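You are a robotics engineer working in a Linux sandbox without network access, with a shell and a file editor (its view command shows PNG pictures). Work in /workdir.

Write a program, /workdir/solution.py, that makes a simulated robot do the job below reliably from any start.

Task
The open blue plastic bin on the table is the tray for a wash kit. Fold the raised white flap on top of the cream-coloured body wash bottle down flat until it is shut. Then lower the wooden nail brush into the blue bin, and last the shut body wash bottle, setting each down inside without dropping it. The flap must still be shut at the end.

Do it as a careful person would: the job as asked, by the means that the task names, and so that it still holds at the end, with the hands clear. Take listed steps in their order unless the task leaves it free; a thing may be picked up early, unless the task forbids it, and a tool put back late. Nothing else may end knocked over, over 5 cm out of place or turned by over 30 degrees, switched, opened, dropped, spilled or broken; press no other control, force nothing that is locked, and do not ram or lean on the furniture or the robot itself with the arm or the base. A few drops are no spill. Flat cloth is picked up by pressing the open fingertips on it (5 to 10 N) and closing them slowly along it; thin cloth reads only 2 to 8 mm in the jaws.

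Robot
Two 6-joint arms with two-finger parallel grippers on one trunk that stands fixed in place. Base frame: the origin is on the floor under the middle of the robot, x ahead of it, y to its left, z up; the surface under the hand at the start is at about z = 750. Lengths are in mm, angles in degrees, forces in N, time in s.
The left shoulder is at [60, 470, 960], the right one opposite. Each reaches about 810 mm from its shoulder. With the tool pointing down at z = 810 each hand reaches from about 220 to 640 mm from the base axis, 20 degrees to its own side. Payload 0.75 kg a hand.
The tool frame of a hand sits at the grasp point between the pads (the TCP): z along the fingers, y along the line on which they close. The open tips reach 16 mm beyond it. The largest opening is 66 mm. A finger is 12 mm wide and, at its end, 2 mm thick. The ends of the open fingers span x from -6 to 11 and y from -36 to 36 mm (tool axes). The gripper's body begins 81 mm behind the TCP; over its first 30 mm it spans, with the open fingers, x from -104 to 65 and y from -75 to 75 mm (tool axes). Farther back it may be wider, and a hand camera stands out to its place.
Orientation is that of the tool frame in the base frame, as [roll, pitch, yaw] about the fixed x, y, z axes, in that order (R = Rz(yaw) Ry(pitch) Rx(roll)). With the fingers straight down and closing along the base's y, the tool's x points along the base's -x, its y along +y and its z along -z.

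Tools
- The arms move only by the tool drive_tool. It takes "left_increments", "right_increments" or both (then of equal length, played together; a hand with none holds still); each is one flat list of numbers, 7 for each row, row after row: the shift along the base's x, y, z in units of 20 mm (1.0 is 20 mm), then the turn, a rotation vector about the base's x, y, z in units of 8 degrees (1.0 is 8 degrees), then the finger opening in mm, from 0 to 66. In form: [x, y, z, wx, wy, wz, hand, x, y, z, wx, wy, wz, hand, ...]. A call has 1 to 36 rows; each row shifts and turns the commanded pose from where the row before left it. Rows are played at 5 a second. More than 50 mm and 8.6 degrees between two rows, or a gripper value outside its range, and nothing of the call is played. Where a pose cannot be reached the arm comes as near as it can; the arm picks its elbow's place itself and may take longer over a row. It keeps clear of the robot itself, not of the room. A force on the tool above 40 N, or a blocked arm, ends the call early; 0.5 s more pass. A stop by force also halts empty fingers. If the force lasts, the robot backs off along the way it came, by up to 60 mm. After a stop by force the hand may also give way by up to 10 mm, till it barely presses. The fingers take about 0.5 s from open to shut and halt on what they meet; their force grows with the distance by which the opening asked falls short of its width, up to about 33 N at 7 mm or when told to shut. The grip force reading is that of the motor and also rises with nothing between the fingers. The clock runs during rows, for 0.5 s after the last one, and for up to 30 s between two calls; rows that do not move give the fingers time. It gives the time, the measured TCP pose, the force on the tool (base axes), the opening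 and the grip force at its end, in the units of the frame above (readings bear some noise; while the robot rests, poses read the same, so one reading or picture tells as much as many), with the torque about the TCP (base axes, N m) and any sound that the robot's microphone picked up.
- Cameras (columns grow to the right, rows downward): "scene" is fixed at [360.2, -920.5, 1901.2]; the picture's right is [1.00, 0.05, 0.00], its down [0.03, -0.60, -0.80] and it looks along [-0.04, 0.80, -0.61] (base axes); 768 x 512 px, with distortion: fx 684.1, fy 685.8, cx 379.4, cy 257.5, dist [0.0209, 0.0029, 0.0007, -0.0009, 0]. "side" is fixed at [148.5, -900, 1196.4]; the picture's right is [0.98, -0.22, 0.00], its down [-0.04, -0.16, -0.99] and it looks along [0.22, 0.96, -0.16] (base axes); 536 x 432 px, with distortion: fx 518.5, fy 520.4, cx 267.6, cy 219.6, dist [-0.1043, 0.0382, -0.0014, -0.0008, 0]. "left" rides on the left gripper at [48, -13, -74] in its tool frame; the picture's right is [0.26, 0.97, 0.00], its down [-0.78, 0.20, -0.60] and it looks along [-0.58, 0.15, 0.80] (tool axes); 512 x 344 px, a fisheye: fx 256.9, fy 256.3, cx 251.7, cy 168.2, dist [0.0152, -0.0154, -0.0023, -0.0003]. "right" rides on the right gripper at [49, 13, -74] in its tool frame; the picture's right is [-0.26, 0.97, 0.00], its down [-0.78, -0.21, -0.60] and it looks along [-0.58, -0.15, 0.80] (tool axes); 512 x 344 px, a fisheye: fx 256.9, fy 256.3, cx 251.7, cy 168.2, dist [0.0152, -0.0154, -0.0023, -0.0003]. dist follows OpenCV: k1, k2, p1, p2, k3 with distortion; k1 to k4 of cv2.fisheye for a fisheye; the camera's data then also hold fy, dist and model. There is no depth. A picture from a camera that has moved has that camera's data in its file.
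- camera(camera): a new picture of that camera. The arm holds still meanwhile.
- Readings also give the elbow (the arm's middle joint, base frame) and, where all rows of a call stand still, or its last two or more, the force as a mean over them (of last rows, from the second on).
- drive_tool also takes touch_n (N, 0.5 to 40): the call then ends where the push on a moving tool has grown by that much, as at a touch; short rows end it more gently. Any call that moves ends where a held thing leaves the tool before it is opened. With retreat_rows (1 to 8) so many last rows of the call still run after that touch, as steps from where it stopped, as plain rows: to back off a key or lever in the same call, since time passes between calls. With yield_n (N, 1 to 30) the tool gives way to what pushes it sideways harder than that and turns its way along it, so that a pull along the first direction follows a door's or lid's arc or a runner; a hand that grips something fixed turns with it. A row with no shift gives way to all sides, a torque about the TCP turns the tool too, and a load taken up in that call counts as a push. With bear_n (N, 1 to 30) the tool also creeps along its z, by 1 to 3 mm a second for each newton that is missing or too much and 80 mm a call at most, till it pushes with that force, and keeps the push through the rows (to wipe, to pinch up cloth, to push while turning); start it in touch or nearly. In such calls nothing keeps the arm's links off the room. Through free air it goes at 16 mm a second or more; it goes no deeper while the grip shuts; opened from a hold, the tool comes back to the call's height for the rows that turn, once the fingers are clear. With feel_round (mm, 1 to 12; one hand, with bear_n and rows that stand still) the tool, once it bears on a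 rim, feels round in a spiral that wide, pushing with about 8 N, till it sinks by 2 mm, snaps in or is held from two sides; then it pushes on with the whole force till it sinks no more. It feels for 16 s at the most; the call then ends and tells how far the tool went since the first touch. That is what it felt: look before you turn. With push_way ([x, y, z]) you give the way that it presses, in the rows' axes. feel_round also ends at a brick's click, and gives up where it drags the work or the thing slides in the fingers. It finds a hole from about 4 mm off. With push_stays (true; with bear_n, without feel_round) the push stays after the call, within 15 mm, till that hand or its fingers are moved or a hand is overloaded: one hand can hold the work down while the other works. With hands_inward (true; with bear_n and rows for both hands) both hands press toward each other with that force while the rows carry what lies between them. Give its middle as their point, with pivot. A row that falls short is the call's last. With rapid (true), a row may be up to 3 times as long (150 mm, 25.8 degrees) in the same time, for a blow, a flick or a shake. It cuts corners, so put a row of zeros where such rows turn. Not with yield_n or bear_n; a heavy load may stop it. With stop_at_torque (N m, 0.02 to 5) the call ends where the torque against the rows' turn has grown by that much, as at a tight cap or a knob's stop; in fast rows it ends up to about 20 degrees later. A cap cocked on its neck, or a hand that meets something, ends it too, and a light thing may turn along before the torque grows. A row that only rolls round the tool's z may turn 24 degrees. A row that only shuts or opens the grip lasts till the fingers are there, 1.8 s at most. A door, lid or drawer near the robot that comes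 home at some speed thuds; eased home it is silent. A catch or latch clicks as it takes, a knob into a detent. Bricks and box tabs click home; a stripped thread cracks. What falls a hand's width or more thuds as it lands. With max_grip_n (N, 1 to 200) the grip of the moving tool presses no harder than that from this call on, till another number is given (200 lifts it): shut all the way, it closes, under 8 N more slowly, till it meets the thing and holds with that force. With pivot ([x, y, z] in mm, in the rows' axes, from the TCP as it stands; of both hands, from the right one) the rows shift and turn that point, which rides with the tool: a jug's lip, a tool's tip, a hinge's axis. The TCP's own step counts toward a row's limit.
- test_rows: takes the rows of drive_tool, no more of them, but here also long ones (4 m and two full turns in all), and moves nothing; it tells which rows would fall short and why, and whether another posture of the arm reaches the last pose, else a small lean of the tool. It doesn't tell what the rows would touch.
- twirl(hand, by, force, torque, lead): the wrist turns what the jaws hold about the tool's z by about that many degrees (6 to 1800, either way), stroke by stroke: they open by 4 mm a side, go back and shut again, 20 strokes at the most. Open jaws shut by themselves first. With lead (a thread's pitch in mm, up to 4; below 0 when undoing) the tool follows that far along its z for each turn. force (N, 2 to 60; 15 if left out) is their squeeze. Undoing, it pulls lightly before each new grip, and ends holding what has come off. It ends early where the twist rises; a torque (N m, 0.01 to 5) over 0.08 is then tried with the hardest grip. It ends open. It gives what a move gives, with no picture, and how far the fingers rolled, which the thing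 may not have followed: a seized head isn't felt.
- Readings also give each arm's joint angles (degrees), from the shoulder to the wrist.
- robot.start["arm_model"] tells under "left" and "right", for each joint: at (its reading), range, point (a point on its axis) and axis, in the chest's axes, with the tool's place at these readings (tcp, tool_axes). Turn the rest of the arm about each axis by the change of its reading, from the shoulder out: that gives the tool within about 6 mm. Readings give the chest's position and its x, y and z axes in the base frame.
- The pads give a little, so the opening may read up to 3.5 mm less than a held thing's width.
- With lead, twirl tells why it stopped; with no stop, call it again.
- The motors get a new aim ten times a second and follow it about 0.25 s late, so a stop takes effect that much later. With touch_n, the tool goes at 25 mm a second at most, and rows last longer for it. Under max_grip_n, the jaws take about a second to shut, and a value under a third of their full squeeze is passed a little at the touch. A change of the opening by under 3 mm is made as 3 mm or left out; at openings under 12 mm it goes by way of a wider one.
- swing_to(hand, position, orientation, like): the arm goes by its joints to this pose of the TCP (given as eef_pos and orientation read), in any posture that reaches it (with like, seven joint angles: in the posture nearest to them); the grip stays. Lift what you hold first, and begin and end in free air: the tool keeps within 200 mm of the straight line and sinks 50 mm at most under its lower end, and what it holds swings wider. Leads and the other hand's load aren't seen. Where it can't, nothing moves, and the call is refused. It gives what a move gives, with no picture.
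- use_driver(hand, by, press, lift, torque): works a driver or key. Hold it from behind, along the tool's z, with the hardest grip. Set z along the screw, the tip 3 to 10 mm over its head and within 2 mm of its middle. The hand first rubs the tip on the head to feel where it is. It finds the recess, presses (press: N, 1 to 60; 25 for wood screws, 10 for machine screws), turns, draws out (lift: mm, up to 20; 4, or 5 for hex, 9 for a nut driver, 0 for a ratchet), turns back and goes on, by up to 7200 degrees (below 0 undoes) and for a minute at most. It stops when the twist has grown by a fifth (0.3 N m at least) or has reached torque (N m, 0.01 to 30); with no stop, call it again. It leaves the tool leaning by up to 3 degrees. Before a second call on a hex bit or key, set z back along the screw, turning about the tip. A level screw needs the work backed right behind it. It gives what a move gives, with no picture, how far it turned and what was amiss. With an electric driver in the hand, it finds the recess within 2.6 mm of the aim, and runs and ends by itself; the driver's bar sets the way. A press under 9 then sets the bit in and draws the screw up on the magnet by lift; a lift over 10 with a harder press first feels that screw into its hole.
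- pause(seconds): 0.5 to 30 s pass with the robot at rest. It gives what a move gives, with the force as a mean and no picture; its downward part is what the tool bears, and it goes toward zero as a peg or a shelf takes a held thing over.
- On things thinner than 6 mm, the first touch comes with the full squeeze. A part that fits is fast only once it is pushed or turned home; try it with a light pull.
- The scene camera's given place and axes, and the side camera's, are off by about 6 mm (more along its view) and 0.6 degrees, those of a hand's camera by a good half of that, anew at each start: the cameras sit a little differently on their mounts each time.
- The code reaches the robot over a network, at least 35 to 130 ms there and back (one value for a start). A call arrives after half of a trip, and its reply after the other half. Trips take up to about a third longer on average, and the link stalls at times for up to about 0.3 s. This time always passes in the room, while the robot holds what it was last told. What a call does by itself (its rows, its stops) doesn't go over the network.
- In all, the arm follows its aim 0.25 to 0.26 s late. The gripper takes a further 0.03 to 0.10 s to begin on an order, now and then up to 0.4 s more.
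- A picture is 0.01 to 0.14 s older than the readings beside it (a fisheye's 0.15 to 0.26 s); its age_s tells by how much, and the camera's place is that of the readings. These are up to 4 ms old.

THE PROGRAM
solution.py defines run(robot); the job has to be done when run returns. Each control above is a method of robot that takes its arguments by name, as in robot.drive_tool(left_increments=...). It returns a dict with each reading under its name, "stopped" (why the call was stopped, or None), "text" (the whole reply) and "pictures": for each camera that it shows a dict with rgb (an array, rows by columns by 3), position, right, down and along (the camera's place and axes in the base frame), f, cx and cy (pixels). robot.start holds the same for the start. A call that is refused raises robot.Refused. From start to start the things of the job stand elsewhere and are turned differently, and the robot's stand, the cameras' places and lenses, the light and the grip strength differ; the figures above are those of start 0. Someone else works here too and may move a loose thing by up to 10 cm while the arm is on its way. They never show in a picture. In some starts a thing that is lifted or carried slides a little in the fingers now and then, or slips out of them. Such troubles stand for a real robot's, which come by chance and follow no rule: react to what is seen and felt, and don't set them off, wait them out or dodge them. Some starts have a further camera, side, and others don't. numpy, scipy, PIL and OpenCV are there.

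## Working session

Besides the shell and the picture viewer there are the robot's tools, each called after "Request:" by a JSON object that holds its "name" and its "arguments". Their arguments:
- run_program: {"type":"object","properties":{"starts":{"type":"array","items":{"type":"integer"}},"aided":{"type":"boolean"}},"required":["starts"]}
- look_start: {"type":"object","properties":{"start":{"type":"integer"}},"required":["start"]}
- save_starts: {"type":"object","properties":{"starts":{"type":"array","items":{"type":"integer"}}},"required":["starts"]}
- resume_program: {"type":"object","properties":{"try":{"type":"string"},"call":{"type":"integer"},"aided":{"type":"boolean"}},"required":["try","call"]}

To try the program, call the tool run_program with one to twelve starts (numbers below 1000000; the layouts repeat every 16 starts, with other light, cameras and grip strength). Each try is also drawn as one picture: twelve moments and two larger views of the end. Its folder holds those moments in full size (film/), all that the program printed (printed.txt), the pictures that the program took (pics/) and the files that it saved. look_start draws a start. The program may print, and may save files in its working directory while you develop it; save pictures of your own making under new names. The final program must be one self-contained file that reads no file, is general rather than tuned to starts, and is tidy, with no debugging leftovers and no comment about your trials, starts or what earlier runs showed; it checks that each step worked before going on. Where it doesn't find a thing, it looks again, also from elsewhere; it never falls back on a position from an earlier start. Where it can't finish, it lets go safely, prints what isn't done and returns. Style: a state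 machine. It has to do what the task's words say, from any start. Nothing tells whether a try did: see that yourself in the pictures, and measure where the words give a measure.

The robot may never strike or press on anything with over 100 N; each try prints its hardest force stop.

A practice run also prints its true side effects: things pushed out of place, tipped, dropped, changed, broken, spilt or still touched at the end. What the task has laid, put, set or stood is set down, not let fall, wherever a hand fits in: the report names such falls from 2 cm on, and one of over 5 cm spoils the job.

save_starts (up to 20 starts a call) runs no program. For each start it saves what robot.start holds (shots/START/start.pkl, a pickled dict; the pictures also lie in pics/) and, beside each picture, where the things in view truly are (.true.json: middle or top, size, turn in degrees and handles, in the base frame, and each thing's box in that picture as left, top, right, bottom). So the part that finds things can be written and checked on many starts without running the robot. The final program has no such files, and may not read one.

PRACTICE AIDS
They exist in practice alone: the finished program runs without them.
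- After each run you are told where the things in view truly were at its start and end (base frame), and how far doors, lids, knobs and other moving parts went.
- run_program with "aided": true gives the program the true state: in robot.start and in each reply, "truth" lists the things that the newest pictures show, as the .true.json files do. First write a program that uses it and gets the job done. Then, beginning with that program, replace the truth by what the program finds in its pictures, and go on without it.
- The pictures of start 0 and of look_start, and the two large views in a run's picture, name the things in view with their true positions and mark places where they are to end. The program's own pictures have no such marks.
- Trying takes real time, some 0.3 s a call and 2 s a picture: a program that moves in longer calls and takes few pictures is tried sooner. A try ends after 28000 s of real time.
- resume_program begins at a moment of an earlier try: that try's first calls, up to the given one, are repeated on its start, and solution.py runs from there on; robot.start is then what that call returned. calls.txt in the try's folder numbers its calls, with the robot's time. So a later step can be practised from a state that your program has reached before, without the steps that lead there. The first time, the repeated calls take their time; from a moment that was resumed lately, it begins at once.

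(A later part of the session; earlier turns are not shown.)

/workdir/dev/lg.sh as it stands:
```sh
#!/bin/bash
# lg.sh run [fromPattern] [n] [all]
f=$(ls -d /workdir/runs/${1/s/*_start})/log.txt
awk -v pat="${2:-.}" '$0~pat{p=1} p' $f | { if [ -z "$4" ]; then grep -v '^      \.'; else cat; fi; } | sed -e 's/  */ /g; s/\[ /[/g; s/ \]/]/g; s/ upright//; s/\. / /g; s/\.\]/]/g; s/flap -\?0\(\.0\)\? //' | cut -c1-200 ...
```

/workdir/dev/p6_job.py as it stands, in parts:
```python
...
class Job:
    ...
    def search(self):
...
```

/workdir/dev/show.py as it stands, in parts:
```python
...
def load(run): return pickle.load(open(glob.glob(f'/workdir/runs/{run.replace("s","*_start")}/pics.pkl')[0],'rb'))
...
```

```bash
cd /workdir/dev; grep -v '^      \.' ../runs/014_start39/log.txt | cut -c1-220 | head -90
```

```text
SEARCH bottle call 0 t 0
   see#0 bottle z1017 s0.90 sh0.97 upright [263.  122.9 750. ] yaw 103 flap 109 lean [ 2.6 -0.   0. ] rise -1.4 err [-8.  -9.1] -0.4
SEARCH bin call 3 t 10
   see#1 bin z1030 s0.75 sh0.90 upright [315.9 350.1 750. ] yaw 47 flap 0 lean [2.8 0.6 0.6] rise 2.0 err [-12.1  -8.9] -0.0
SEARCH brush call 5 t 18
   see#2 brush z1006 s0.97 sh1.00 upright [506.   14.4 750. ] yaw 156 flap 0 lean [2.2 1.1 0.6] rise 2.7 err [ -2.  -11.6] -0.5
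FOLD None call 7 t 24
   stance left [ 0.9 -0.1  0.1]
   see#3 bottle z1021 s0.83 sh1.00 upright [264.7 124.9 750. ] yaw 104 flap 110 lean [2.6 0.2 0.6] rise -0.3 err [-6.3 -7.1] 0.9
   see#4 bottle z1001 s0.80 sh1.00 upright [264.6 124.4 750. ] yaw 104 flap 110 lean [2.6 0.3 0.6] rise -1.1 err [-6.4 -7.6] 1.1
   see#5 bottle z996 s0.79 sh0.92 upright [266.6 125.2 750. ] yaw 104 flap 11 lean [2.6 0.3 0.6] rise -0.7 err [-4.4 -6.8] 0.6
PRESS None call 24 t 47
   stance left [ 0.8 -0.1  0.1]
   see#6 bottle z1003 s0.83 sh1.00 upright [265.8 124.9 750. ] yaw 103 flap 12 lean [2.7 0.2 0.6] rise -0.4 err [-5.2 -7.1] -0.0
   see#7 bottle z1005 s0.81 sh1.00 upright [265.6 124.8 750. ] yaw 102 flap 1 lean [2.6 0.2 0.6] rise -0.0 err [-5.4 -7.2] -1.0
PICK brush call 41 t 71
   transfer left bin [315.9 350.1 750. ] 47 [261.5  18.4   9.6  -9.9] [  5.2 -18.7 201.2   7.4  -6.4] cost [4.6] [4.8]
   see#8 brush z1013 s1.01 sh1.00 upright [509.1  18.5 750. ] yaw 157 flap 0 lean [2.4 0.3 0.6] rise -0.1 err [ 1.1 -7.5] -0.0
   see#9 brush z850 s1.02 sh1.00 upright [505.7  19.1 750. ] yaw 157 flap 0 lean [2.2 1.1 0.6] rise -3.6 err [-2.3 -6.9] -0.1
   see#10 brush z784 s0.88 sh0.77 upright [507.4  19.7 750. ] yaw 157 flap 0 lean [2.5 0.8 0.6] rise -4.8 err [-0.6 -6.3] 0.1
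   SABOTAGE 200 [-60.  60.   0.]
  ** SETBACK Slipped('the thing has slipped out of the fingers')
RECOVER brush call 60 t 117
SEARCH brush call 61 t 118
   see#11 brush z1020 s0.00 sh1.00 upright [388.9 121.4 750. ] yaw 157 flap 0 lean [2.6 0.5 0.6] rise -4.8 err [162.9  45.4] -15.9
   see#12 brush z1004 s0.03 sh1.00 on its side [ 653.  -200.8  750. ] yaw 152 flap 0 lean [0.2 0.  0. ] rise 0.0 err [ 427.  -276.8] -21.4
   see#13 brush z1020 s0.07 sh1.00 on its side [ 657.  -204.1  750. ] yaw 154 flap 0 lean [ 0.4 -0.4  0. ] rise 0.2 err [ 431.  -280.1] -19.2
   see#14 brush z1016 s0.00 sh1.00 on its side [ 653.  -206.5  750. ] yaw 160 flap 0 lean [-0.7  0.6  0. ] rise -0.0 err [ 427.  -282.5] -12.8
   see#15 brush z1012 s0.00 sh1.00 on its side [ 664.9 -184.2  750. ] yaw -13 flap 0 lean [-0.  -0.3  0. ] rise 0.0 err [ 438.9 -260.2] -6.4
   see#16 brush z1007 s0.25 sh1.00 on its side [ 653.7 -191.5  750. ] yaw 166 flap 0 lean [ 0.1 -0.4  0. ] rise 0.0 err [ 427.7 -267.5] -6.6
   see#17 brush z1015 s0.27 sh1.00 on its side [ 657.6 -198.9  750. ] yaw 166 flap 0 lean [-0.   0.1  0. ] rise -0.0 err [ 431.6 -274.9] -6.9
   see#18 brush z1017 s0.24 sh0.62 on its side [ 656.5 -183.9  750. ] yaw 166 flap 0 lean [ 0.2 -0.3  0. ] rise 0.0 err [ 430.5 -259.9] -6.6
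  ** SETBACK Setback('the brush is not found')
RECOVER brush call 103 t 197
SEARCH brush call 103 t 197
   see#19 brush z1009 s0.04 sh0.92 on its side [419.7  -8.7 750. ] yaw 67 flap 0 lean [2.6 0.6 0.6] rise -4.8 err [193.7 -84.7] 74.5
   see#20 brush z1006 s0.17 sh1.00 on its side [ 719.4 -180.9  750. ] yaw 76 flap 0 lean [0. 0. 0.] rise 0.0 err [ 493.4 -256.9] 83.4
   see#21 brush z1025 s0.05 sh1.00 on its side [ 654.  -205.5  750. ] yaw 166 flap 0 lean [ 0.  -0.1  0. ] rise 0.0 err [ 428.  -281.5] -7.5
   see#22 brush z1010 s0.69 sh1.00 on its back [219.   67.1 750. ] yaw -7 flap 0 lean [ 2.5 -0.4  0.6] rise -1.9 err [-7.  -8.9] -0.4
PICK brush call 131 t 252
   transfer left bin [315.9 350.1 750. ] 47 [-70.   -9.8  17.  -14. ] [  3.9 -28.5  -0.2  -0.5  12.5] cost [4.9] [4.6]
   see#23 brush z1015 s0.83 sh1.00 on its back [216.8  66.8 750. ] yaw 172 flap 0 lean [ 2.5 -0.7  0.6] rise -0.1 err [-9.2 -9.2] -0.9
   see#24 brush z841 s0.59 sh1.00 on its back [217.   67.2 750. ] yaw 172 flap 0 lean [ 2.5 -0.7  0.6] rise 2.3 err [-9.  -8.8] -0.6
  ** SETBACK Setback('the hand cannot get to its place')
RECOVER brush call 141 t 267
PICK brush call 142 t 271
   transfer left bin [315.9 350.1 750. ] 47 [ 22.3  -9.2  16.5 -14. ] [  4.3 -24.6  -0.7  -0.2  12.2] cost [4.8] [4.5]
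   see#25 brush z1015 s0.45 sh1.00 on its back [217.1  67.8 750. ] yaw 172 flap 0 lean [ 2.5 -0.6  0.6] rise 2.6 err [-8.9 -8.2] -0.8
   see#26 brush z841 s0.49 sh1.00 on its back [217.   66.8 750. ] yaw 173 flap 0 lean [ 2.4 -0.5  0.6] rise 2.3 err [-9.  -9.2] -0.5
  ** SETBACK Setback('the hand cannot get to its place')
RECOVER brush call 152 t 282
PICK brush call 153 t 286
   transfer left bin [315.9 350.1 750. ] 47 [ 46.6  -9.1  17.1 -14.1] [ -0.5 -23.2   7.2   0.1  11.2] cost [4.8] [4.6]
   see#27 brush z1015 s0.83 sh1.00 on its back [217.3  68.1 750. ] yaw 172 flap 0 lean [ 2.6 -0.5  0.6] rise 2.3 err [-8.7 -7.9] -0.8
   see#28 brush z841 s0.45 sh1.00 on its back [217.2  66.9 750. ] yaw 172 flap 0 lean [ 2.5 -0.5  0.6] rise 2.1 err [-8.8 -9.1] -0.5
  ** SETBACK Setback('the hand cannot get to its place')
RECOVER brush call 163 t 298
PICK brush call 164 t 302
   transfer left bin [315.9 350.1 750. ] 47 [ 41.6  -9.5  15.4 -13.1] [  3.4 -25.    5.9  -0.1  12.1] cost [4.6] [4.7]
   see#29 brush z1016 s0.75 sh1.00 on its back [217.1  67.9 750. ] yaw 172 flap 0 lean [ 2.6 -0.6  0.6] rise 2.5 err [-8.9 -8.1] -0.9
   see#30 brush z841 s0.56 sh1.00 on its back [216.5  67.3 750. ] yaw 173 flap 0 lean [ 2.4 -0.6  0.6] rise 2.5 err [-9.5 -8.7] -0.5
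  ** SETBACK Setback('the hand cannot get to its place')
RECOVER brush call 174 t 313
PICK brush call 175 t 317
   transfer left bin [315.9 350.1 750. ] 47 [ 10.3  -9.   15.7 -13.9] [  2.1 -33.6   5.2  -0.1  11.5] cost [4.7] [4.5]
   see#31 brush z1016 s0.48 sh1.00 on its back [217.3  67.6 750. ] yaw 172 flap 0 lean [ 2.6 -0.6  0.6] rise 2.6 err [-8.7 -8.4] -0.9
   see#32 brush z841 s0.63 sh1.00 on its back [217.1  67.1 750. ] yaw 172 flap 0 lean [ 2.4 -0.7  0.6] rise 2.6 err [-8.9 -8.9] -0.6
  ** SETBACK Setback('the hand cannot get to its place')
RECOVER brush call 185 t 328
PICK brush call 186 t 332
   transfer left bin [315.9 350.1 750. ] 47 [  8.8  -9.2  16.5 -14.4] [  3.1 -41.8   0.1   0.2  12. ] cost [4.8] [4.3]
   see#33 brush z1016 s0.53 sh1.00 on its back [217.8  68.4 750. ] yaw 172 flap 0 lean [ 2.6 -0.6  0.6] rise 2.3 err [-8.2 -7.6] -0.8
   see#34 brush z841 s0.48 sh1.00 on its back [217.   66.7 750. ] yaw 173 flap 0 lean [ 2.5 -0.7  0.6] rise 2.2 err [-9.  -9.3] -0.5
  ** SETBACK Setback('the hand cannot get to its place')
RECOVER brush call 196 t 344
PICK brush call 197 t 348
   transfer left bin [315.9 350.1 750. ] 47 [ -7.2  -9.1  16.5 -14.3] [  4.2 -36.   -1.1  -0.   12.1] cost [4.7] [4.3]
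   see#35 brush z1016 s0.77 sh1.00 on its back [216.9  67.8 750. ] yaw 172 flap 0 lean [ 2.6 -0.6  0.6] rise 2.4 err [-9.1 -8.2] -0.8
   see#36 brush z842 s0.54 sh1.00 on its back [217.   66.8 750. ] yaw 173 flap 0 lean [ 2.5 -0.6  0.6] rise 2.4 err [-9.  -9.2] -0.5
  ** SETBACK Setback('the hand cannot get to its place')
RECOVER brush call 207 t 360
PICK brush call 208 t 364
   transfer left bin [315.9 350.1 750. ] 47 [  2.6  -9.3  15.7 -13.5] [  4.9 -43.6  -0.7  -0.1  12.1] cost [4.6] [4.4]
   see#37 brush z1017 s0.62 sh1.00 on its back [217.1  67.5 750. ] yaw 172 flap 0 lean [ 2.6 -0.6  0.6] rise 2.4 err [-8.9 -8.5] -0.9
   see#38 brush z839 s0.75 sh1.00 on its back [217.1  66.8 750. ] yaw 172 flap 0 lean [ 2.4 -0.7  0.6] rise 2.2 err [-8.9 -9.2] -0.5
  ** SETBACK Setback('the hand cannot get to its place')
RECOVER brush call 218 t 376
PICK brush call 219 t 380
   transfer left bin [315.9 350.1 750. ] 47 [ 71.4  -9.2  16.4 -14.1] [  3.4 -11.4   1.7  -0.   11.9] cost [4.7] [4.8]
   see#39 brush z1016 s0.72 sh1.00 on its back [216.9  68.2 750. ] yaw 172 flap 0 lean [ 2.6 -0.6  0.6] rise 2.7 err [-9.1 -7.8] -0.8
```

```bash
cd /workdir/dev; ./lg.sh 014s39 'see#23' 14 a | cut -c1-260; grep -n -m3 -A12 "^1[34][0-9] " ../runs/014_start39/calls.txt | cut -c1-300 | head -30
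```

```text
 see#23 brush z1015 s0.83 sh1.00 on its back [216.8 66.8 750] yaw 172 lean [2.5 -0.7 0.6] rise -0.1 err [-9.2 -9.2] -0.9
 .134 t259 l n3 d[22.1 -11.5 -1.9] at [210.6 51.4 1014.5] F [-5 17 -5] w 65.8 rerr 0.2 s529
 .135 t262 l n13 d[-1.9 5.5 -177.9] at [209.9 55.6 840.9] F [-0 -2 6] w 65.8 rerr 0.6 s469
 see#24 brush z841 s0.59 sh1.00 on its back [217 67.2 750] yaw 172 lean [2.5 -0.7 0.6] rise 2.3 err [-9 -8.8] -0.6
 .137 t264 l n7 d[-15.4 9.7 -47.4] at [205.6 57.9 826.4] F [0 -2 6] w 65.8 rerr 0.6 s463
 .138 t265 l n5 d[-10.1 7.8 -33.1] at [205.5 57.9 825.5] F [1 -2 6] w 65.8 rerr 0.6 s463
 .139 t265 l n4 d[-9.2 7.5 -31.9] at [205.4 58 825.3] F [1 -1 5] w 65.8 rerr 0.6 s463
 .140 t266 l n4 d[-9.2 7.5 -31.9] at [205.4 58.1 825.1] F [0 -0 5] w 65.8 rerr 0.6 s463
 .141 t267 l n4 d[-9.2 7.5 -31.9] at [205.3 58.1 825] F [1 -0 5] w 65.8 rerr 0.6 s463
 ** SETBACK Setback('the hand cannot get to its place')
RECOVER brush call 141 t 267
 .142 t271 l n17 d[-1.3 -3 203.2] at [203.4 53.5 1007.9] F [0 -2 -8] w 65.8 rerr 0.9 s526
PICK brush call 142 t 271
 transfer left bin [315.9 350.1 750] 47 [22.3 -9.2 16.5 -14] [4.3 -24.6 -0.7 -0.2 12.2] cost [4.8] [4.5]
130:130 252.0 s drive_tool
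131:131 252.1 s camera
132:132 257.0 s drive_tool
133-133 257.1 s camera
134-134 258.8 s drive_tool
135-135 262.0 s drive_tool
136-136 262.0 s camera
137-137 263.6 s drive_tool
138-138 264.6 s drive_tool
139-139 265.4 s drive_tool
140-140 266.1 s drive_tool
141-141 266.9 s drive_tool
142-142 270.8 s drive_tool
143-143 272.4 s drive_tool
144-144 272.5 s camera
```

```bash
cd /workdir/dev; ./lg.sh 014s38 'PICK bottle' 50 | cut -c1-220; ./lg.sh 014s42 'PICK bottle' 50 | cut -c1-220
```

```text
PICK bottle call 88 t 156
 transfer left bin [327 407.3 750] -53 [100 0 0 0] [-16.9 45.5 -90 0 0] cost [0.1] [0.2]
 see#18 bottle z1014 s0.80 sh1.00 [238.2 211.6 750] yaw 140 flap 4 lean [0.9 3.4 3.7] rise 0.7 err [3.2 -5.4] 1.1
 see#19 bottle z984 s0.70 sh1.00 [240.7 213.9 750] yaw 141 flap 16 lean [1.9 1.9 3.7] rise 0.4 err [5.7 -3.1] 2.0
 see#20 bottle z919 s0.54 sh1.00 [238 211.6 750] yaw 143 flap 10 lean [2.4 1.4 3.7] rise 1.2 err [3 -5.4] 4.1
 SABOTAGE 100 [120 -100 0]
 ** SETBACK Slipped('the thing has slipped out of the fingers')
RECOVER bottle call 101 t 187
SEARCH bottle call 102 t 188
 see#21 bottle z1027 s0.28 sh0.52 lying [249.1 247.9 750] yaw -43 flap 10 lean [2.5 1.2 3.7] rise 1.2 err [-20.9 20.9] -80.8
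 see#22 bottle z1029 s0.31 sh1.00 lying [292.2 204.3 750] yaw 121 flap 10 lean [2.2 1.2 3.7] rise 0.3 err [22.2 -22.7] 83.1
 see#23 bottle z1018 s0.17 sh0.91 lying [474.3 -64.5 750] yaw 138 flap 10 lean [2.1 1.7 3.7] rise 1.3 err [204.3 -291.5] -80.0
 see#24 bottle z1015 s0.32 sh1.00 lying [300.8 193.2 750] yaw 123 flap 10 lean [2.8 1.3 3.7] rise 0.2 err [30.8 -33.8] 84.5
 see#25 bottle z1039 s0.33 sh1.00 lying [289.3 206.9 750] yaw 122 flap 10 lean [2.4 1.3 3.7] rise 0.5 err [19.3 -20.1] 84.3
 see#26 bottle z1030 s0.29 sh0.62 [239.5 294.6 750] yaw -144 flap 10 lean [0.6 1.9 3.7] rise -0.3 err [-30.5 67.6] -1.5
 see#27 bottle z1016 s0.28 sh0.73 lying [288.5 194.6 750] yaw 119 flap 10 lean [1.7 2.2 3.7] rise 1.6 err [18.5 -32.4] 81.0
 see#28 bottle z1043 s0.32 sh0.97 [298.1 215.1 750] yaw -56 lean [1.9 2 3.7] rise 0.9 err [28.1 -11.9] 85.8
 see#29 bottle z1021 s0.33 sh1.00 [271.5 253.3 750] yaw -57 flap 11 lean [2.7 0.9 3.7] rise 0.9 err [1.5 26.3] 85.2
 see#30 bottle z1016 s0.25 sh1.00 lying [288.8 199.1 750] yaw 121 flap 10 lean [2.3 1.7 3.7] rise 0.8 err [18.8 -27.9] 82.7
 see#31 bottle z1016 s0.43 sh0.98 lying [295.6 210.2 750] yaw 125 flap 10 lean [2.6 0.8 3.7] rise 0.7 err [25.6 -16.8] 87.0
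 see#32 bottle z1055 s0.28 sh0.77 lying [303.8 216.5 750] yaw 130 flap 10 lean [2.1 2.1 3.7] rise 0.1 err [33.8 -10.5] -87.6
 see#33 bottle z1020 s0.30 sh1.00 lying [298 194.2 750] yaw 121 flap 10 lean [2.6 1.2 3.7] rise 1.3 err [28 -32.8] 82.9
 see#34 bottle z1026 s0.37 sh1.00 lying [296.3 205.4 750] yaw 124 flap 10 lean [2.8 0.8 3.7] rise 0.9 err [26.3 -21.6] 86.1
 see#35 bottle z1047 s0.26 sh0.69 lying [301.3 219.2 750] yaw 130 flap 10 lean [1.3 2.5 3.7] rise 0.4 err [31.3 -7.8] -87.6
 see#36 bottle z1024 s0.39 sh1.00 [527.4 -327 750] yaw 3 flap 31 lean [5.1 0.6 0] rise -0.8 err [257.4 -554] -34.6
 see#37 bottle z1029 s0.45 sh0.91 [527.8 -332.5 750] yaw 4 flap 2 lean [4.1 0.4 0] rise -0.7 err [257.8 -559.5] -34.3
 see#38 bottle z1028 s0.21 sh1.00 [527.5 -345 750] yaw 5 flap 2 lean [1 1.3 0] rise -0.3 err [257.5 -572] -33.1
 see#39 bottle z1012 s0.38 sh0.86 [535.1 -358.5 750] yaw 3 flap 15 lean [-1.1 -2.6 0] rise -0.8 err [265.1 -585.5] -35.1
 see#40 bottle z1016 s0.44 sh0.94 [538.8 -398.9 750] yaw 2 flap 13 lean [-10.5 -5.2 0] rise -0.3 err [268.8 -625.9] -36.0
 see#41 bottle z1017 s0.45 sh0.97 [527.1 -331.4 750] yaw 2 flap 15 lean [4.9 -2.6 0] rise -0.1 err [257.1 -558.4] -35.9
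PICK bottle call 157 t 320
 transfer right bottle [400 60 750] 135 [264.3 30 0 0] [0 0 0 0 0] cost [2.6] [5.2]
 see#42 bottle z1014 s0.23 sh1.00 [655.7 -348.7 750] yaw 1 flap 11 lean [4.9 -2.6 0] rise -1.1 err [385.7 -575.7] -37.3
 see#43 bottle z1022 s0.22 sh0.69 [554.7 -378.7 750] yaw 91 flap 7 lean [4.7 -2.9 0] rise -0.1 err [284.7 -605.7] 52.6
 ** SETBACK Setback('the bottle is not where it was')
RECOVER bottle call 164 t 344
SEARCH bottle call 164 t 344
 see#44 bottle z1020 s0.30 sh1.00 lying [560.3 -336.1 750] yaw 8 flap 15 lean [5.1 -2.1 0] rise -0.4 err [290.3 -563.1] -30.0
 see#45 bottle z1014 s0.27 sh0.86 lying [622.4 -338.3 750] yaw 179 flap 15 lean [5.1 -2.2 0] rise -0.0 err [352.4 -565.3] -39.2
 see#46 bottle z1043 s0.23 sh1.00 [528.1 -326.7 750] yaw -179 flap 14 lean [5.8 -1.4 0] rise 0.0 err [258.1 -553.7] -37.1
 see#47 bottle z1022 s0.35 sh1.00 [260.5 270.2 750] yaw -53 lean [2.1 0.8 3.7] rise 1.1 err [-9.5 43.2] 89.4
 see#48 bottle z1014 s0.33 sh0.88 lying [272.5 264.6 750] yaw -58 flap 15 lean [2.3 1.2 3.7] rise 2.3 err [2.5 37.6] 84.4
 see#49 bottle z1018 s0.26 sh0.67 lying [270.5 266.1 750] yaw -58 flap 15 lean [1.8 2.2 3.7] rise 1.1 err [0.5 39.1] 84.4
 see#50 bottle z1017 s0.37 sh0.80 [242.6 257.8 750] yaw -53 flap 16 lean [-0 4.7 3.7] rise 0.4 err [-27.4 30.8] 89.4
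 see#51 bottle z1015 s0.35 sh0.86 lying [295 201.8 750] yaw 123 flap 15 lean [2.6 1.3 3.7] rise 1.1 err [25 -25.2] 84.8
 see#52 bottle z1027 s0.43 sh0.46 [252 306.8 750] yaw -159 flap 27 lean [2 2.4 3.7] rise 1.7 err [-18 79.8] -16.9
 see#53 bottle z1019 s0.34 sh1.00 [257.1 229.2 750] yaw 127 flap 42 lean [-0 4.8 3.7] rise 1.3 err [-12.9 2.2] 88.8
 see#54 bottle z1017 s0.32 sh0.96 lying [300.8 193.8 750] yaw 122 flap 15 lean [2.6 1.3 3.7] rise 0.6 err [30.8 -33.2] 84.2
 see#55 bottle z1059 s0.31 sh0.77 lying [302.9 217.4 750] yaw 126 flap 15 lean [2.1 2 3.7] rise 0.7 err [32.9 -9.6] 87.8
 see#56 bottle z1032 s0.28 sh1.00 lying [272.1 265.2 750] yaw -58 flap 15 lean [2.5 1.2 3.7] rise 1.1 err [2.1 38.2] 84.1
PICK bottle call 113 t 192
 transfer left bin [365.8 414.7 750] -45 [100.2 0 0 0] [-17.3 40.5 265.7 0 0] cost [0] [0]
 see#18 bottle z1008 s0.78 sh1.00 [300.3 111 750] yaw 168 flap 8 lean [1.6 -1.8 1] rise 1.0 err [0.3 6] 3.0
 see#19 bottle z984 s0.69 sh1.00 [299.5 110.5 750] yaw 168 flap 4 lean [2 -1.5 1] rise 1.0 err [-0.5 5.5] 3.2
 see#20 bottle z918 s0.57 sh0.92 [299.9 109.5 750] yaw 167 lean [2.6 -1.3 1] rise -0.9 err [-0.1 4.5] 2.4
 SABOTAGE 90 [100 -40 0]
 ** SETBACK Slipped('the thing has slipped out of the fingers')
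RECOVER bottle call 127 t 223
SEARCH bottle call 128 t 226
 see#21 bottle z1019 s0.75 sh1.00 lying [417 83.7 750] yaw 75 lean [2.5 -1.1 1] rise 0.6 err [-8 -12.3] 89.6
PICK bottle call 130 t 228
 transfer left bin [365.8 414.7 750] -45 [121 -0.5 0 0] [-7.3 2.7 270 6.6 0.5] cost [0.1] [5.3]
 see#22 bottle z1016 s0.77 sh1.00 lying [413.5 80.6 750] yaw 75 lean [2.1 -0.6 1] rise 2.5 err [-11.5 -15.4] -89.9
 see#23 bottle z843 s0.70 sh0.64 lying [417.9 77.8 750] yaw 76 lean [2.2 -0.9 1] rise -2.0 err [-7.1 -18.2] -89.1
 !! moved body wash bottle [425.0, 96.0, 772.0] -> [422.0, 96.0, 772.0] yaw 165.0 166.0 tilt 89
 see#24 bottle z777 s0.78 sh0.51 lying [416.4 77.2 750] yaw 76 lean [1 -0.6 1] rise -1.7 err [-5.6 -18.8] -89.7
PLACE bottle call 141 t 248
 see#25 bin z949 s0.76 sh0.38 [365.4 417.9 750] yaw -45 lean [2 -0.2 1] rise -2.5 err [-2.6 -0.1] 0.3
 plan left bin [4.4 2.8 -90 -3.8 -0.3] 5.2
SET_DOWN bottle call 144 t 254
 !! moved body wash bottle [377.0, 424.0, 807.0] -> [387.0, 432.0, 796.0] yaw -45.0 -43.0 tilt 75
INSPECT None call 160 t 276
 see#26 bin z1039 s0.95 sh0.91 [363.2 414.5 750] yaw -45 lean [1.9 0.3 1] rise -2.3 err [-4.8 -3.5] -0.1
 see#27 bottle z1039 s0.52 sh1.00 lying [391.9 455.5 788] yaw -128 lean [2.7 0.9 1] rise -0.6 err [4.9 23.5] -84.6
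END 281.6 163 real 285
```

View /workdir/runs/014_start39/film.png

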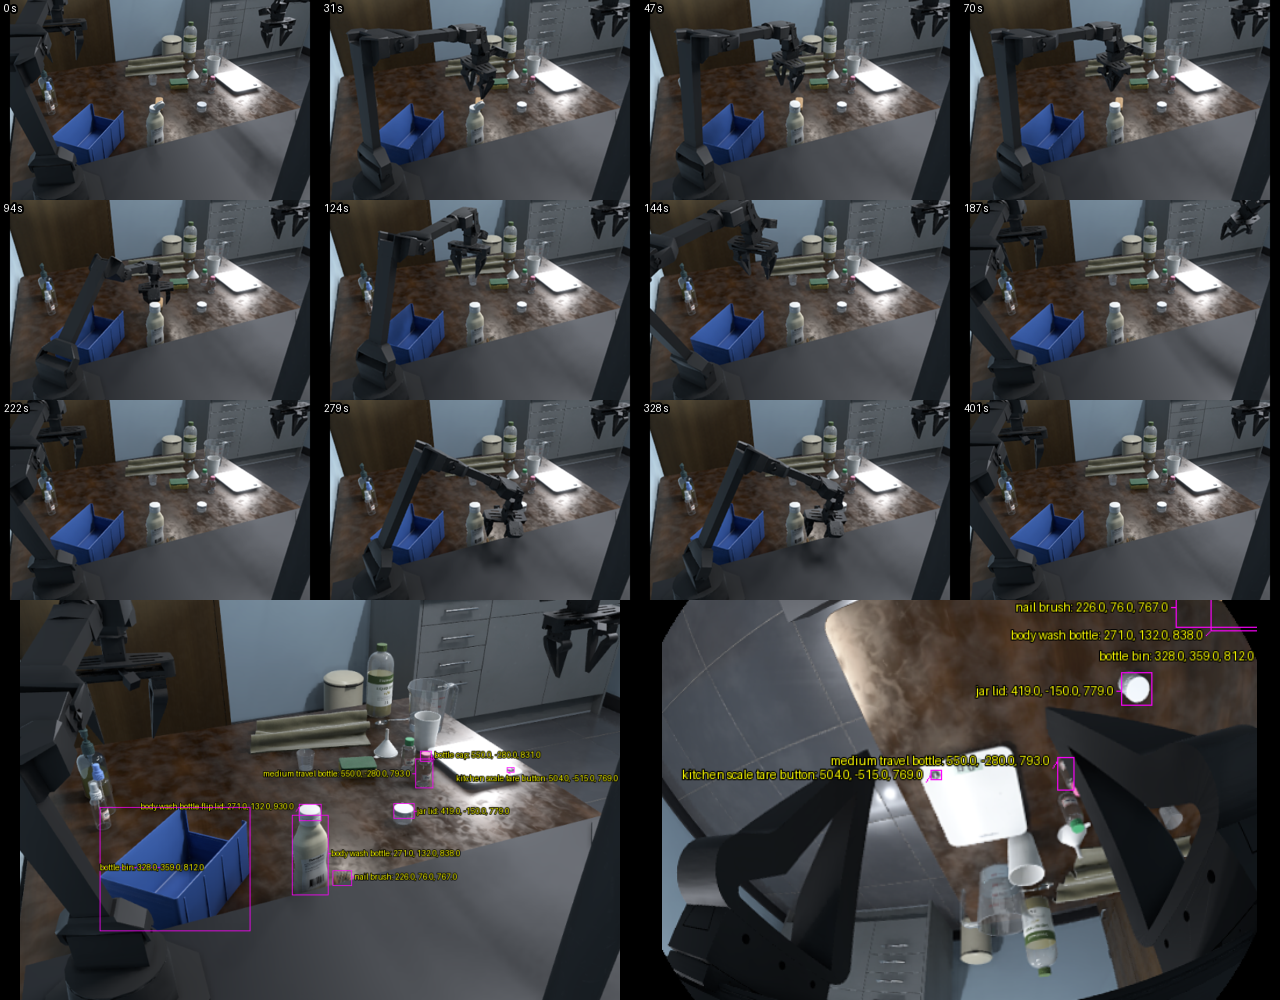

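```bash
cd /workdir; cp solution.py /tmp/sol_sab.py; cat > solution.py <<'EOF'
import numpy as np
def run(robot):
    p=np.array(robot.start['left_eef_pos'])
    first=True
    for y in (60,250,400):
      for x in (150,180,200,220,240,260):
        res=[]
        for z in (770,790,810,830):
            mid=np.array([300,y,950.]); t=np.array([x,y,z],float); a=np.array([x,y,900.])
            rows=[*((mid-p)/20),0,0,0,66,*((a-mid)/20),0,0,0,66,*((t-a)/20),0,0,0,66]
            try: r=robot.test_rows(left_increments=rows)['text']
            except robot.Refused as e: r='REF '+str(e)
            if first: print(r); first=False
            res.append(r.replace('\n',' ')[:90])
        print(x,y,res)
EOF
```

```text
(no output)
```

Request:
{"name": "run_program", "arguments": {"starts": [39], "aided": true}}

```text
start 39: the program ran to its end; ended at 3 s after 72 calls; force stops 0; side effects: none; picture: runs/015_start39/film.png
truly, at the start (base frame, mm): body wash bottle flip lid middle [242.0, 125.0, 944.0], turned to 110.0 degrees (shut 0.0, open 150.0); nail brush middle [508.0, 26.0, 767.0], turned -23.0 degrees; bottle bin middle [328.0, 359.0, 812.0], turned 47.0 degrees; body wash bottle middle [271.0, 132.0, 838.0], turned 103.0 degrees; kitchen scale tare button middle [504.0, -515.0, 769.0], slid to -0.0 (shut 0.0, open 2.0); bottle cap middle [550.0, -280.0, 831.0], turned -85.0 degrees; kitchen scale middle [590.0, -460.0, 759.0], turned -90.0 degrees; medium travel bottle middle [550.0, -280.0, 793.0], turned -85.0 degrees; bottle cap middle [640.0, -285.0, 831.0], turned -95.0 degrees; medium travel bottle middle [640.0, -285.0, 793.0], turned -95.0 degrees; jar lid middle [419.0, -150.0, 779.0], turned 0.0 degrees; mixing cup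 middle [735.0, -395.0, 800.0], turned 0.0 degrees; travel jar middle [419.0, -150.0, 766.0], turned 0.0 degrees; white spray button middle [649.0, 496.0, 859.0], slid to -0.0 (shut 0.0, open 5.0); spray hood middle [649.0, 496.0, 856.0], turned -25.0 degrees
truly, at the end (base frame, mm): body wash bottle flip lid middle [242.0, 125.0, 944.0], turned to 110.0 degrees (shut 0.0, open 150.0); nail brush middle [508.0, 26.0, 767.0], turned -23.0 degrees; bottle bin middle [328.0, 359.0, 812.0], turned 47.0 degrees; body wash bottle middle [271.0, 132.0, 838.0], turned 103.0 degrees; kitchen scale tare button middle [504.0, -515.0, 769.0], slid to -0.0 (shut 0.0, open 2.0); bottle cap middle [550.0, -280.0, 831.0], turned -85.0 degrees; kitchen scale middle [590.0, -460.0, 759.0], turned -90.0 degrees; medium travel bottle middle [550.0, -280.0, 793.0], turned -85.0 degrees; bottle cap middle [640.0, -285.0, 831.0], turned -95.0 degrees; medium travel bottle middle [640.0, -285.0, 793.0], turned -95.0 degrees; jar lid middle [419.0, -150.0, 779.0], turned 0.0 degrees; mixing cup middle [735.0, -395.0, 800.0], turned 0.0 degrees; travel jar middle [419.0, -150.0, 766.0], turned 0.0 degrees; white spray button middle [649.0, 496.0, 859.0], slid to -0.0 (shut 0.0, open 5.0); spray hood middle [649.0, 496.0, 856.0], turned -25.0 degrees
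truly, parts that move: body wash bottle flip lid turns from 0 (shut) to 150 (open) degrees: 110 at the start, 110 to 110 on the way, 110 at the end; kitchen scale tare button slides from 0 (shut) to 2 (open) mm: -0 at the start, -0 to -0 on the way, -0 at the end; white spray button slides from 0 (shut) to 5 (open) mm: -0 at the start, -0 to -0 on the way, -0 at the end
 by 61", "left hand would fall short: row 3 (row 3: the arm would meet the robot's body; short by 41", "left hand would fall short: row 3 (row 3: the arm would meet the robot's body; short by 20"]
180 250 ["left hand would fall short: row 3 (row 3: the arm would meet the robot's body; short by 81", "left hand would fall short: row 3 (row 3: the arm would meet the robot's body; short by 61", "left hand would fall short: row 3 (row 3: the arm would meet the robot's body; short by 40", "left hand would fall short: row 3 (row 3: the arm would meet the robot's body; short by 20"]
200 250 ["left hand would fall short: row 3 (row 3: the arm would meet the robot's body; short by 24", "left hand would fall short: row 3 (row 3: the arm would meet the robot's body; short by 5.", 'every row is in reach', 'every row is in reach']
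220 250 ['every row is in reach', 'every row is in reach', 'every row is in reach', 'every row is in reach']
240 250 ['every row is in reach', 'every row is in reach', 'every row is in reach', 'every row is in reach']
260 250 ['every row is in reach', 'every row is in reach', 'every row is in reach', 'every row is in reach']
150 400 ["left hand would fall short: row 2, 3 (row 2: the arm would meet the robot's body; short by", "left hand would fall short: row 2, 3 (row 2: the arm would meet the robot's body; short by", "left hand would fall short: row 2, 3 (row 2: the arm would meet the robot's body; short by", "left hand would fall short: row 2, 3 (row 2: the arm would meet the robot's body; short by"]
180 400 ["left hand would fall short: row 3 (row 3: the arm would meet the robot's body; short by 10", "left hand would fall short: row 3 (row 3: the arm would meet the robot's body; short by 82", "left hand would fall short: row 3 (row 3: the arm would meet the robot's body; short by 63", "left hand would fall short: row 3 (row 3: the arm would meet the robot's body; short by 42"]
200 400 ["left hand would fall short: row 3 (row 3: the arm would meet the robot's body; short by 30", "left hand would fall short: row 3 (row 3: the arm would meet the robot's body; short by 11", 'every row is in reach', 'every row is in reach']
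220 400 ['every row is in reach', 'every row is in reach', 'every row is in reach', 'every row is in reach']
240 400 ['every row is in reach', 'every row is in reach', 'every row is in reach', 'every row is in reach']
260 400 ['every row is in reach', 'every row is in reach', 'every row is in reach', 'every row is in reach']
```

```bash
cd /workdir; cp /tmp/sol_sab.py solution.py; sed -e "s/left hand would fall short: //g; s/the arm would meet the robot's body; short by//g; s/every row is in reach/ok/g" runs/015_start39/printed.txt | cut -c1-160; cd dev; python3 - <<'EOF'
import glob,json,re,pickle,numpy as np
# brush/bottle/bin start places per layout
for s in range(16):
    f=glob.glob(f'/workdir/shots/{s}/pics/*scene*.true.json')
    if not f: continue
    T=json.load(open(f[0])); T=T if isinstance(T,list) else T.get('things',T)
    d={t['name']:t for t in T}
    print(s,*[ (n.split()[-1],d[n]['centre'][:2],d[n]['yaw']) for n in ('body wash bottle','nail brush','bottle bin') if n in d])
EOF
# first-search scores of true fits
grep -h -A3 '^SEARCH' ../runs/01[0-4]_start*/log.txt | grep 'see#' | python3 -c "
import sys,re,collections
import numpy as np
R=collections.defaultdict(list)
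for l in sys.stdin:
    m=re.search(r'see#\d+ (\w+) z\d+ s([\d.]+) sh([\d.]+).*err \[ *([-\d.]+) +([-\d.]+) *\]',l)
    if m: R[m[1],np.hypot(float(m[4]),float(m[5]))<30].append(float(m[2]))
for k in sorted(R): print(k,len(R[k]),np.sort(R[k])[:8] if k[1] else np.sort(R[k])[::-1][:8])
"
```

```text
row 3 (row 3:  78.0 mm and 0.0 degrees; no clear posture reaches the last pose from here)
150 60 ["row 3 (row 3:  78", "row 3 (row 3:  59", "row 3 (row 3:  38", "row 3 (row 3:  18"]
180 60 ["row 3 (row 3:  79", "row 3 (row 3:  59", "row 3 (row 3:  39", "row 3 (row 3:  20"]
200 60 ["row 3 (row 3:  21", 'ok', 'ok', 'ok']
220 60 ['ok', 'ok', 'ok', 'ok']
240 60 ['ok', 'ok', 'ok', 'ok']
260 60 ['ok', 'ok', 'ok', 'ok']
150 250 ["row 3 (row 3:  80", "row 3 (row 3:  61", "row 3 (row 3:  41", "row 3 (row 3:  20"]
180 250 ["row 3 (row 3:  81", "row 3 (row 3:  61", "row 3 (row 3:  40", "row 3 (row 3:  20"]
200 250 ["row 3 (row 3:  24", "row 3 (row 3:  5.", 'ok', 'ok']
220 250 ['ok', 'ok', 'ok', 'ok']
240 250 ['ok', 'ok', 'ok', 'ok']
260 250 ['ok', 'ok', 'ok', 'ok']
150 400 ["row 2, 3 (row 2: ", "row 2, 3 (row 2: ", "row 2, 3 (row 2: ", "row 2, 3 (row 2: "]
180 400 ["row 3 (row 3:  10", "row 3 (row 3:  82", "row 3 (row 3:  63", "row 3 (row 3:  42"]
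200 400 ["row 3 (row 3:  30", "row 3 (row 3:  11", 'ok', 'ok']
220 400 ['ok', 'ok', 'ok', 'ok']
240 400 ['ok', 'ok', 'ok', 'ok']
260 400 ['ok', 'ok', 'ok', 'ok']
0 ('bottle', [297.0, 124.0], -7.0) ('brush', [583.0, 261.0], 105.0) ('bin', [318.0, 361.0], 88.0)
1 ('bottle', [296.0, 108.0], -85.0) ('brush', [395.0, 136.0], 131.0) ('bin', [327.0, 440.0], 154.0)
2 ('bottle', [320.0, -220.0], 168.0) ('brush', [503.0, -44.0], -96.0) ('bin', [575.0, 157.0], -19.0)
3 ('bottle', [378.0, 70.0], 45.0) ('brush', [520.0, 76.0], 172.0) ('bin', [462.0, 305.0], 172.0)
4 ('bottle', [308.0, 86.0], 159.0) ('brush', [494.0, 77.0], -70.0) ('bin', [573.0, 273.0], -53.0)
5 ('bottle', [307.0, 130.0], 40.0) ('brush', [510.0, 203.0], -148.0) ('bin', [549.0, 362.0], -92.0)
6 ('bottle', [235.0, 217.0], 139.0) ('brush', [392.0, 66.0], -44.0) ('bin', [327.0, 400.0], -54.0)
7 ('bottle', [271.0, 132.0], 103.0) ('brush', [508.0, 26.0], -23.0) ('bin', [328.0, 359.0], 47.0)
8 ('bottle', [274.0, 126.0], -110.0) ('brush', [353.0, 22.0], 129.0) ('bin', [403.0, 499.0], -174.0)
9 ('bottle', [254.0, 23.0], -73.0) ('brush', [379.0, -293.0], -5.0) ('bin', [629.0, 111.0], 48.0)
10 ('bottle', [300.0, 105.0], 165.0) ('brush', [512.0, 137.0], 127.0) ('bin', [368.0, 418.0], -45.0)
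11 ('bottle', [273.0, 68.0], -43.0) ('brush', [601.0, 165.0], -110.0) ('bin', [418.0, 366.0], 131.0)
12 ('bottle', [349.0, -89.0], -144.0) ('brush', [553.0, -304.0], 163.0) ('bin', [558.0, -8.0], 100.0)
13 ('bottle', [225.0, 62.0], -56.0) ('brush', [326.0, 21.0], -160.0) ('bin', [405.0, 305.0], -31.0)
14 ('bottle', [306.0, 141.0], 91.0) ('brush', [524.0, -30.0], -3.0) ('bin', [329.0, 328.0], 103.0)
15 ('bottle', [293.0, 248.0], 138.0) ('brush', [570.0, 41.0], -90.0) ('bin', [530.0, 438.0], 83.0)
('bin', np.True_) 30 [0.48 0.54 0.58 0.59 0.59 0.59 0.6  0.6 ]
('bottle', np.False_) 2 [0.3 0.2]
('bottle', np.True_) 43 [0.28 0.33 0.34 0.35 0.35 0.35 0.35 0.36]
('brush', np.False_) 3 [0.43 0.04 0.  ]
('brush', np.True_) 30 [0.57 0.65 0.67 0.68 0.78 0.8  0.8  0.8 ]
```

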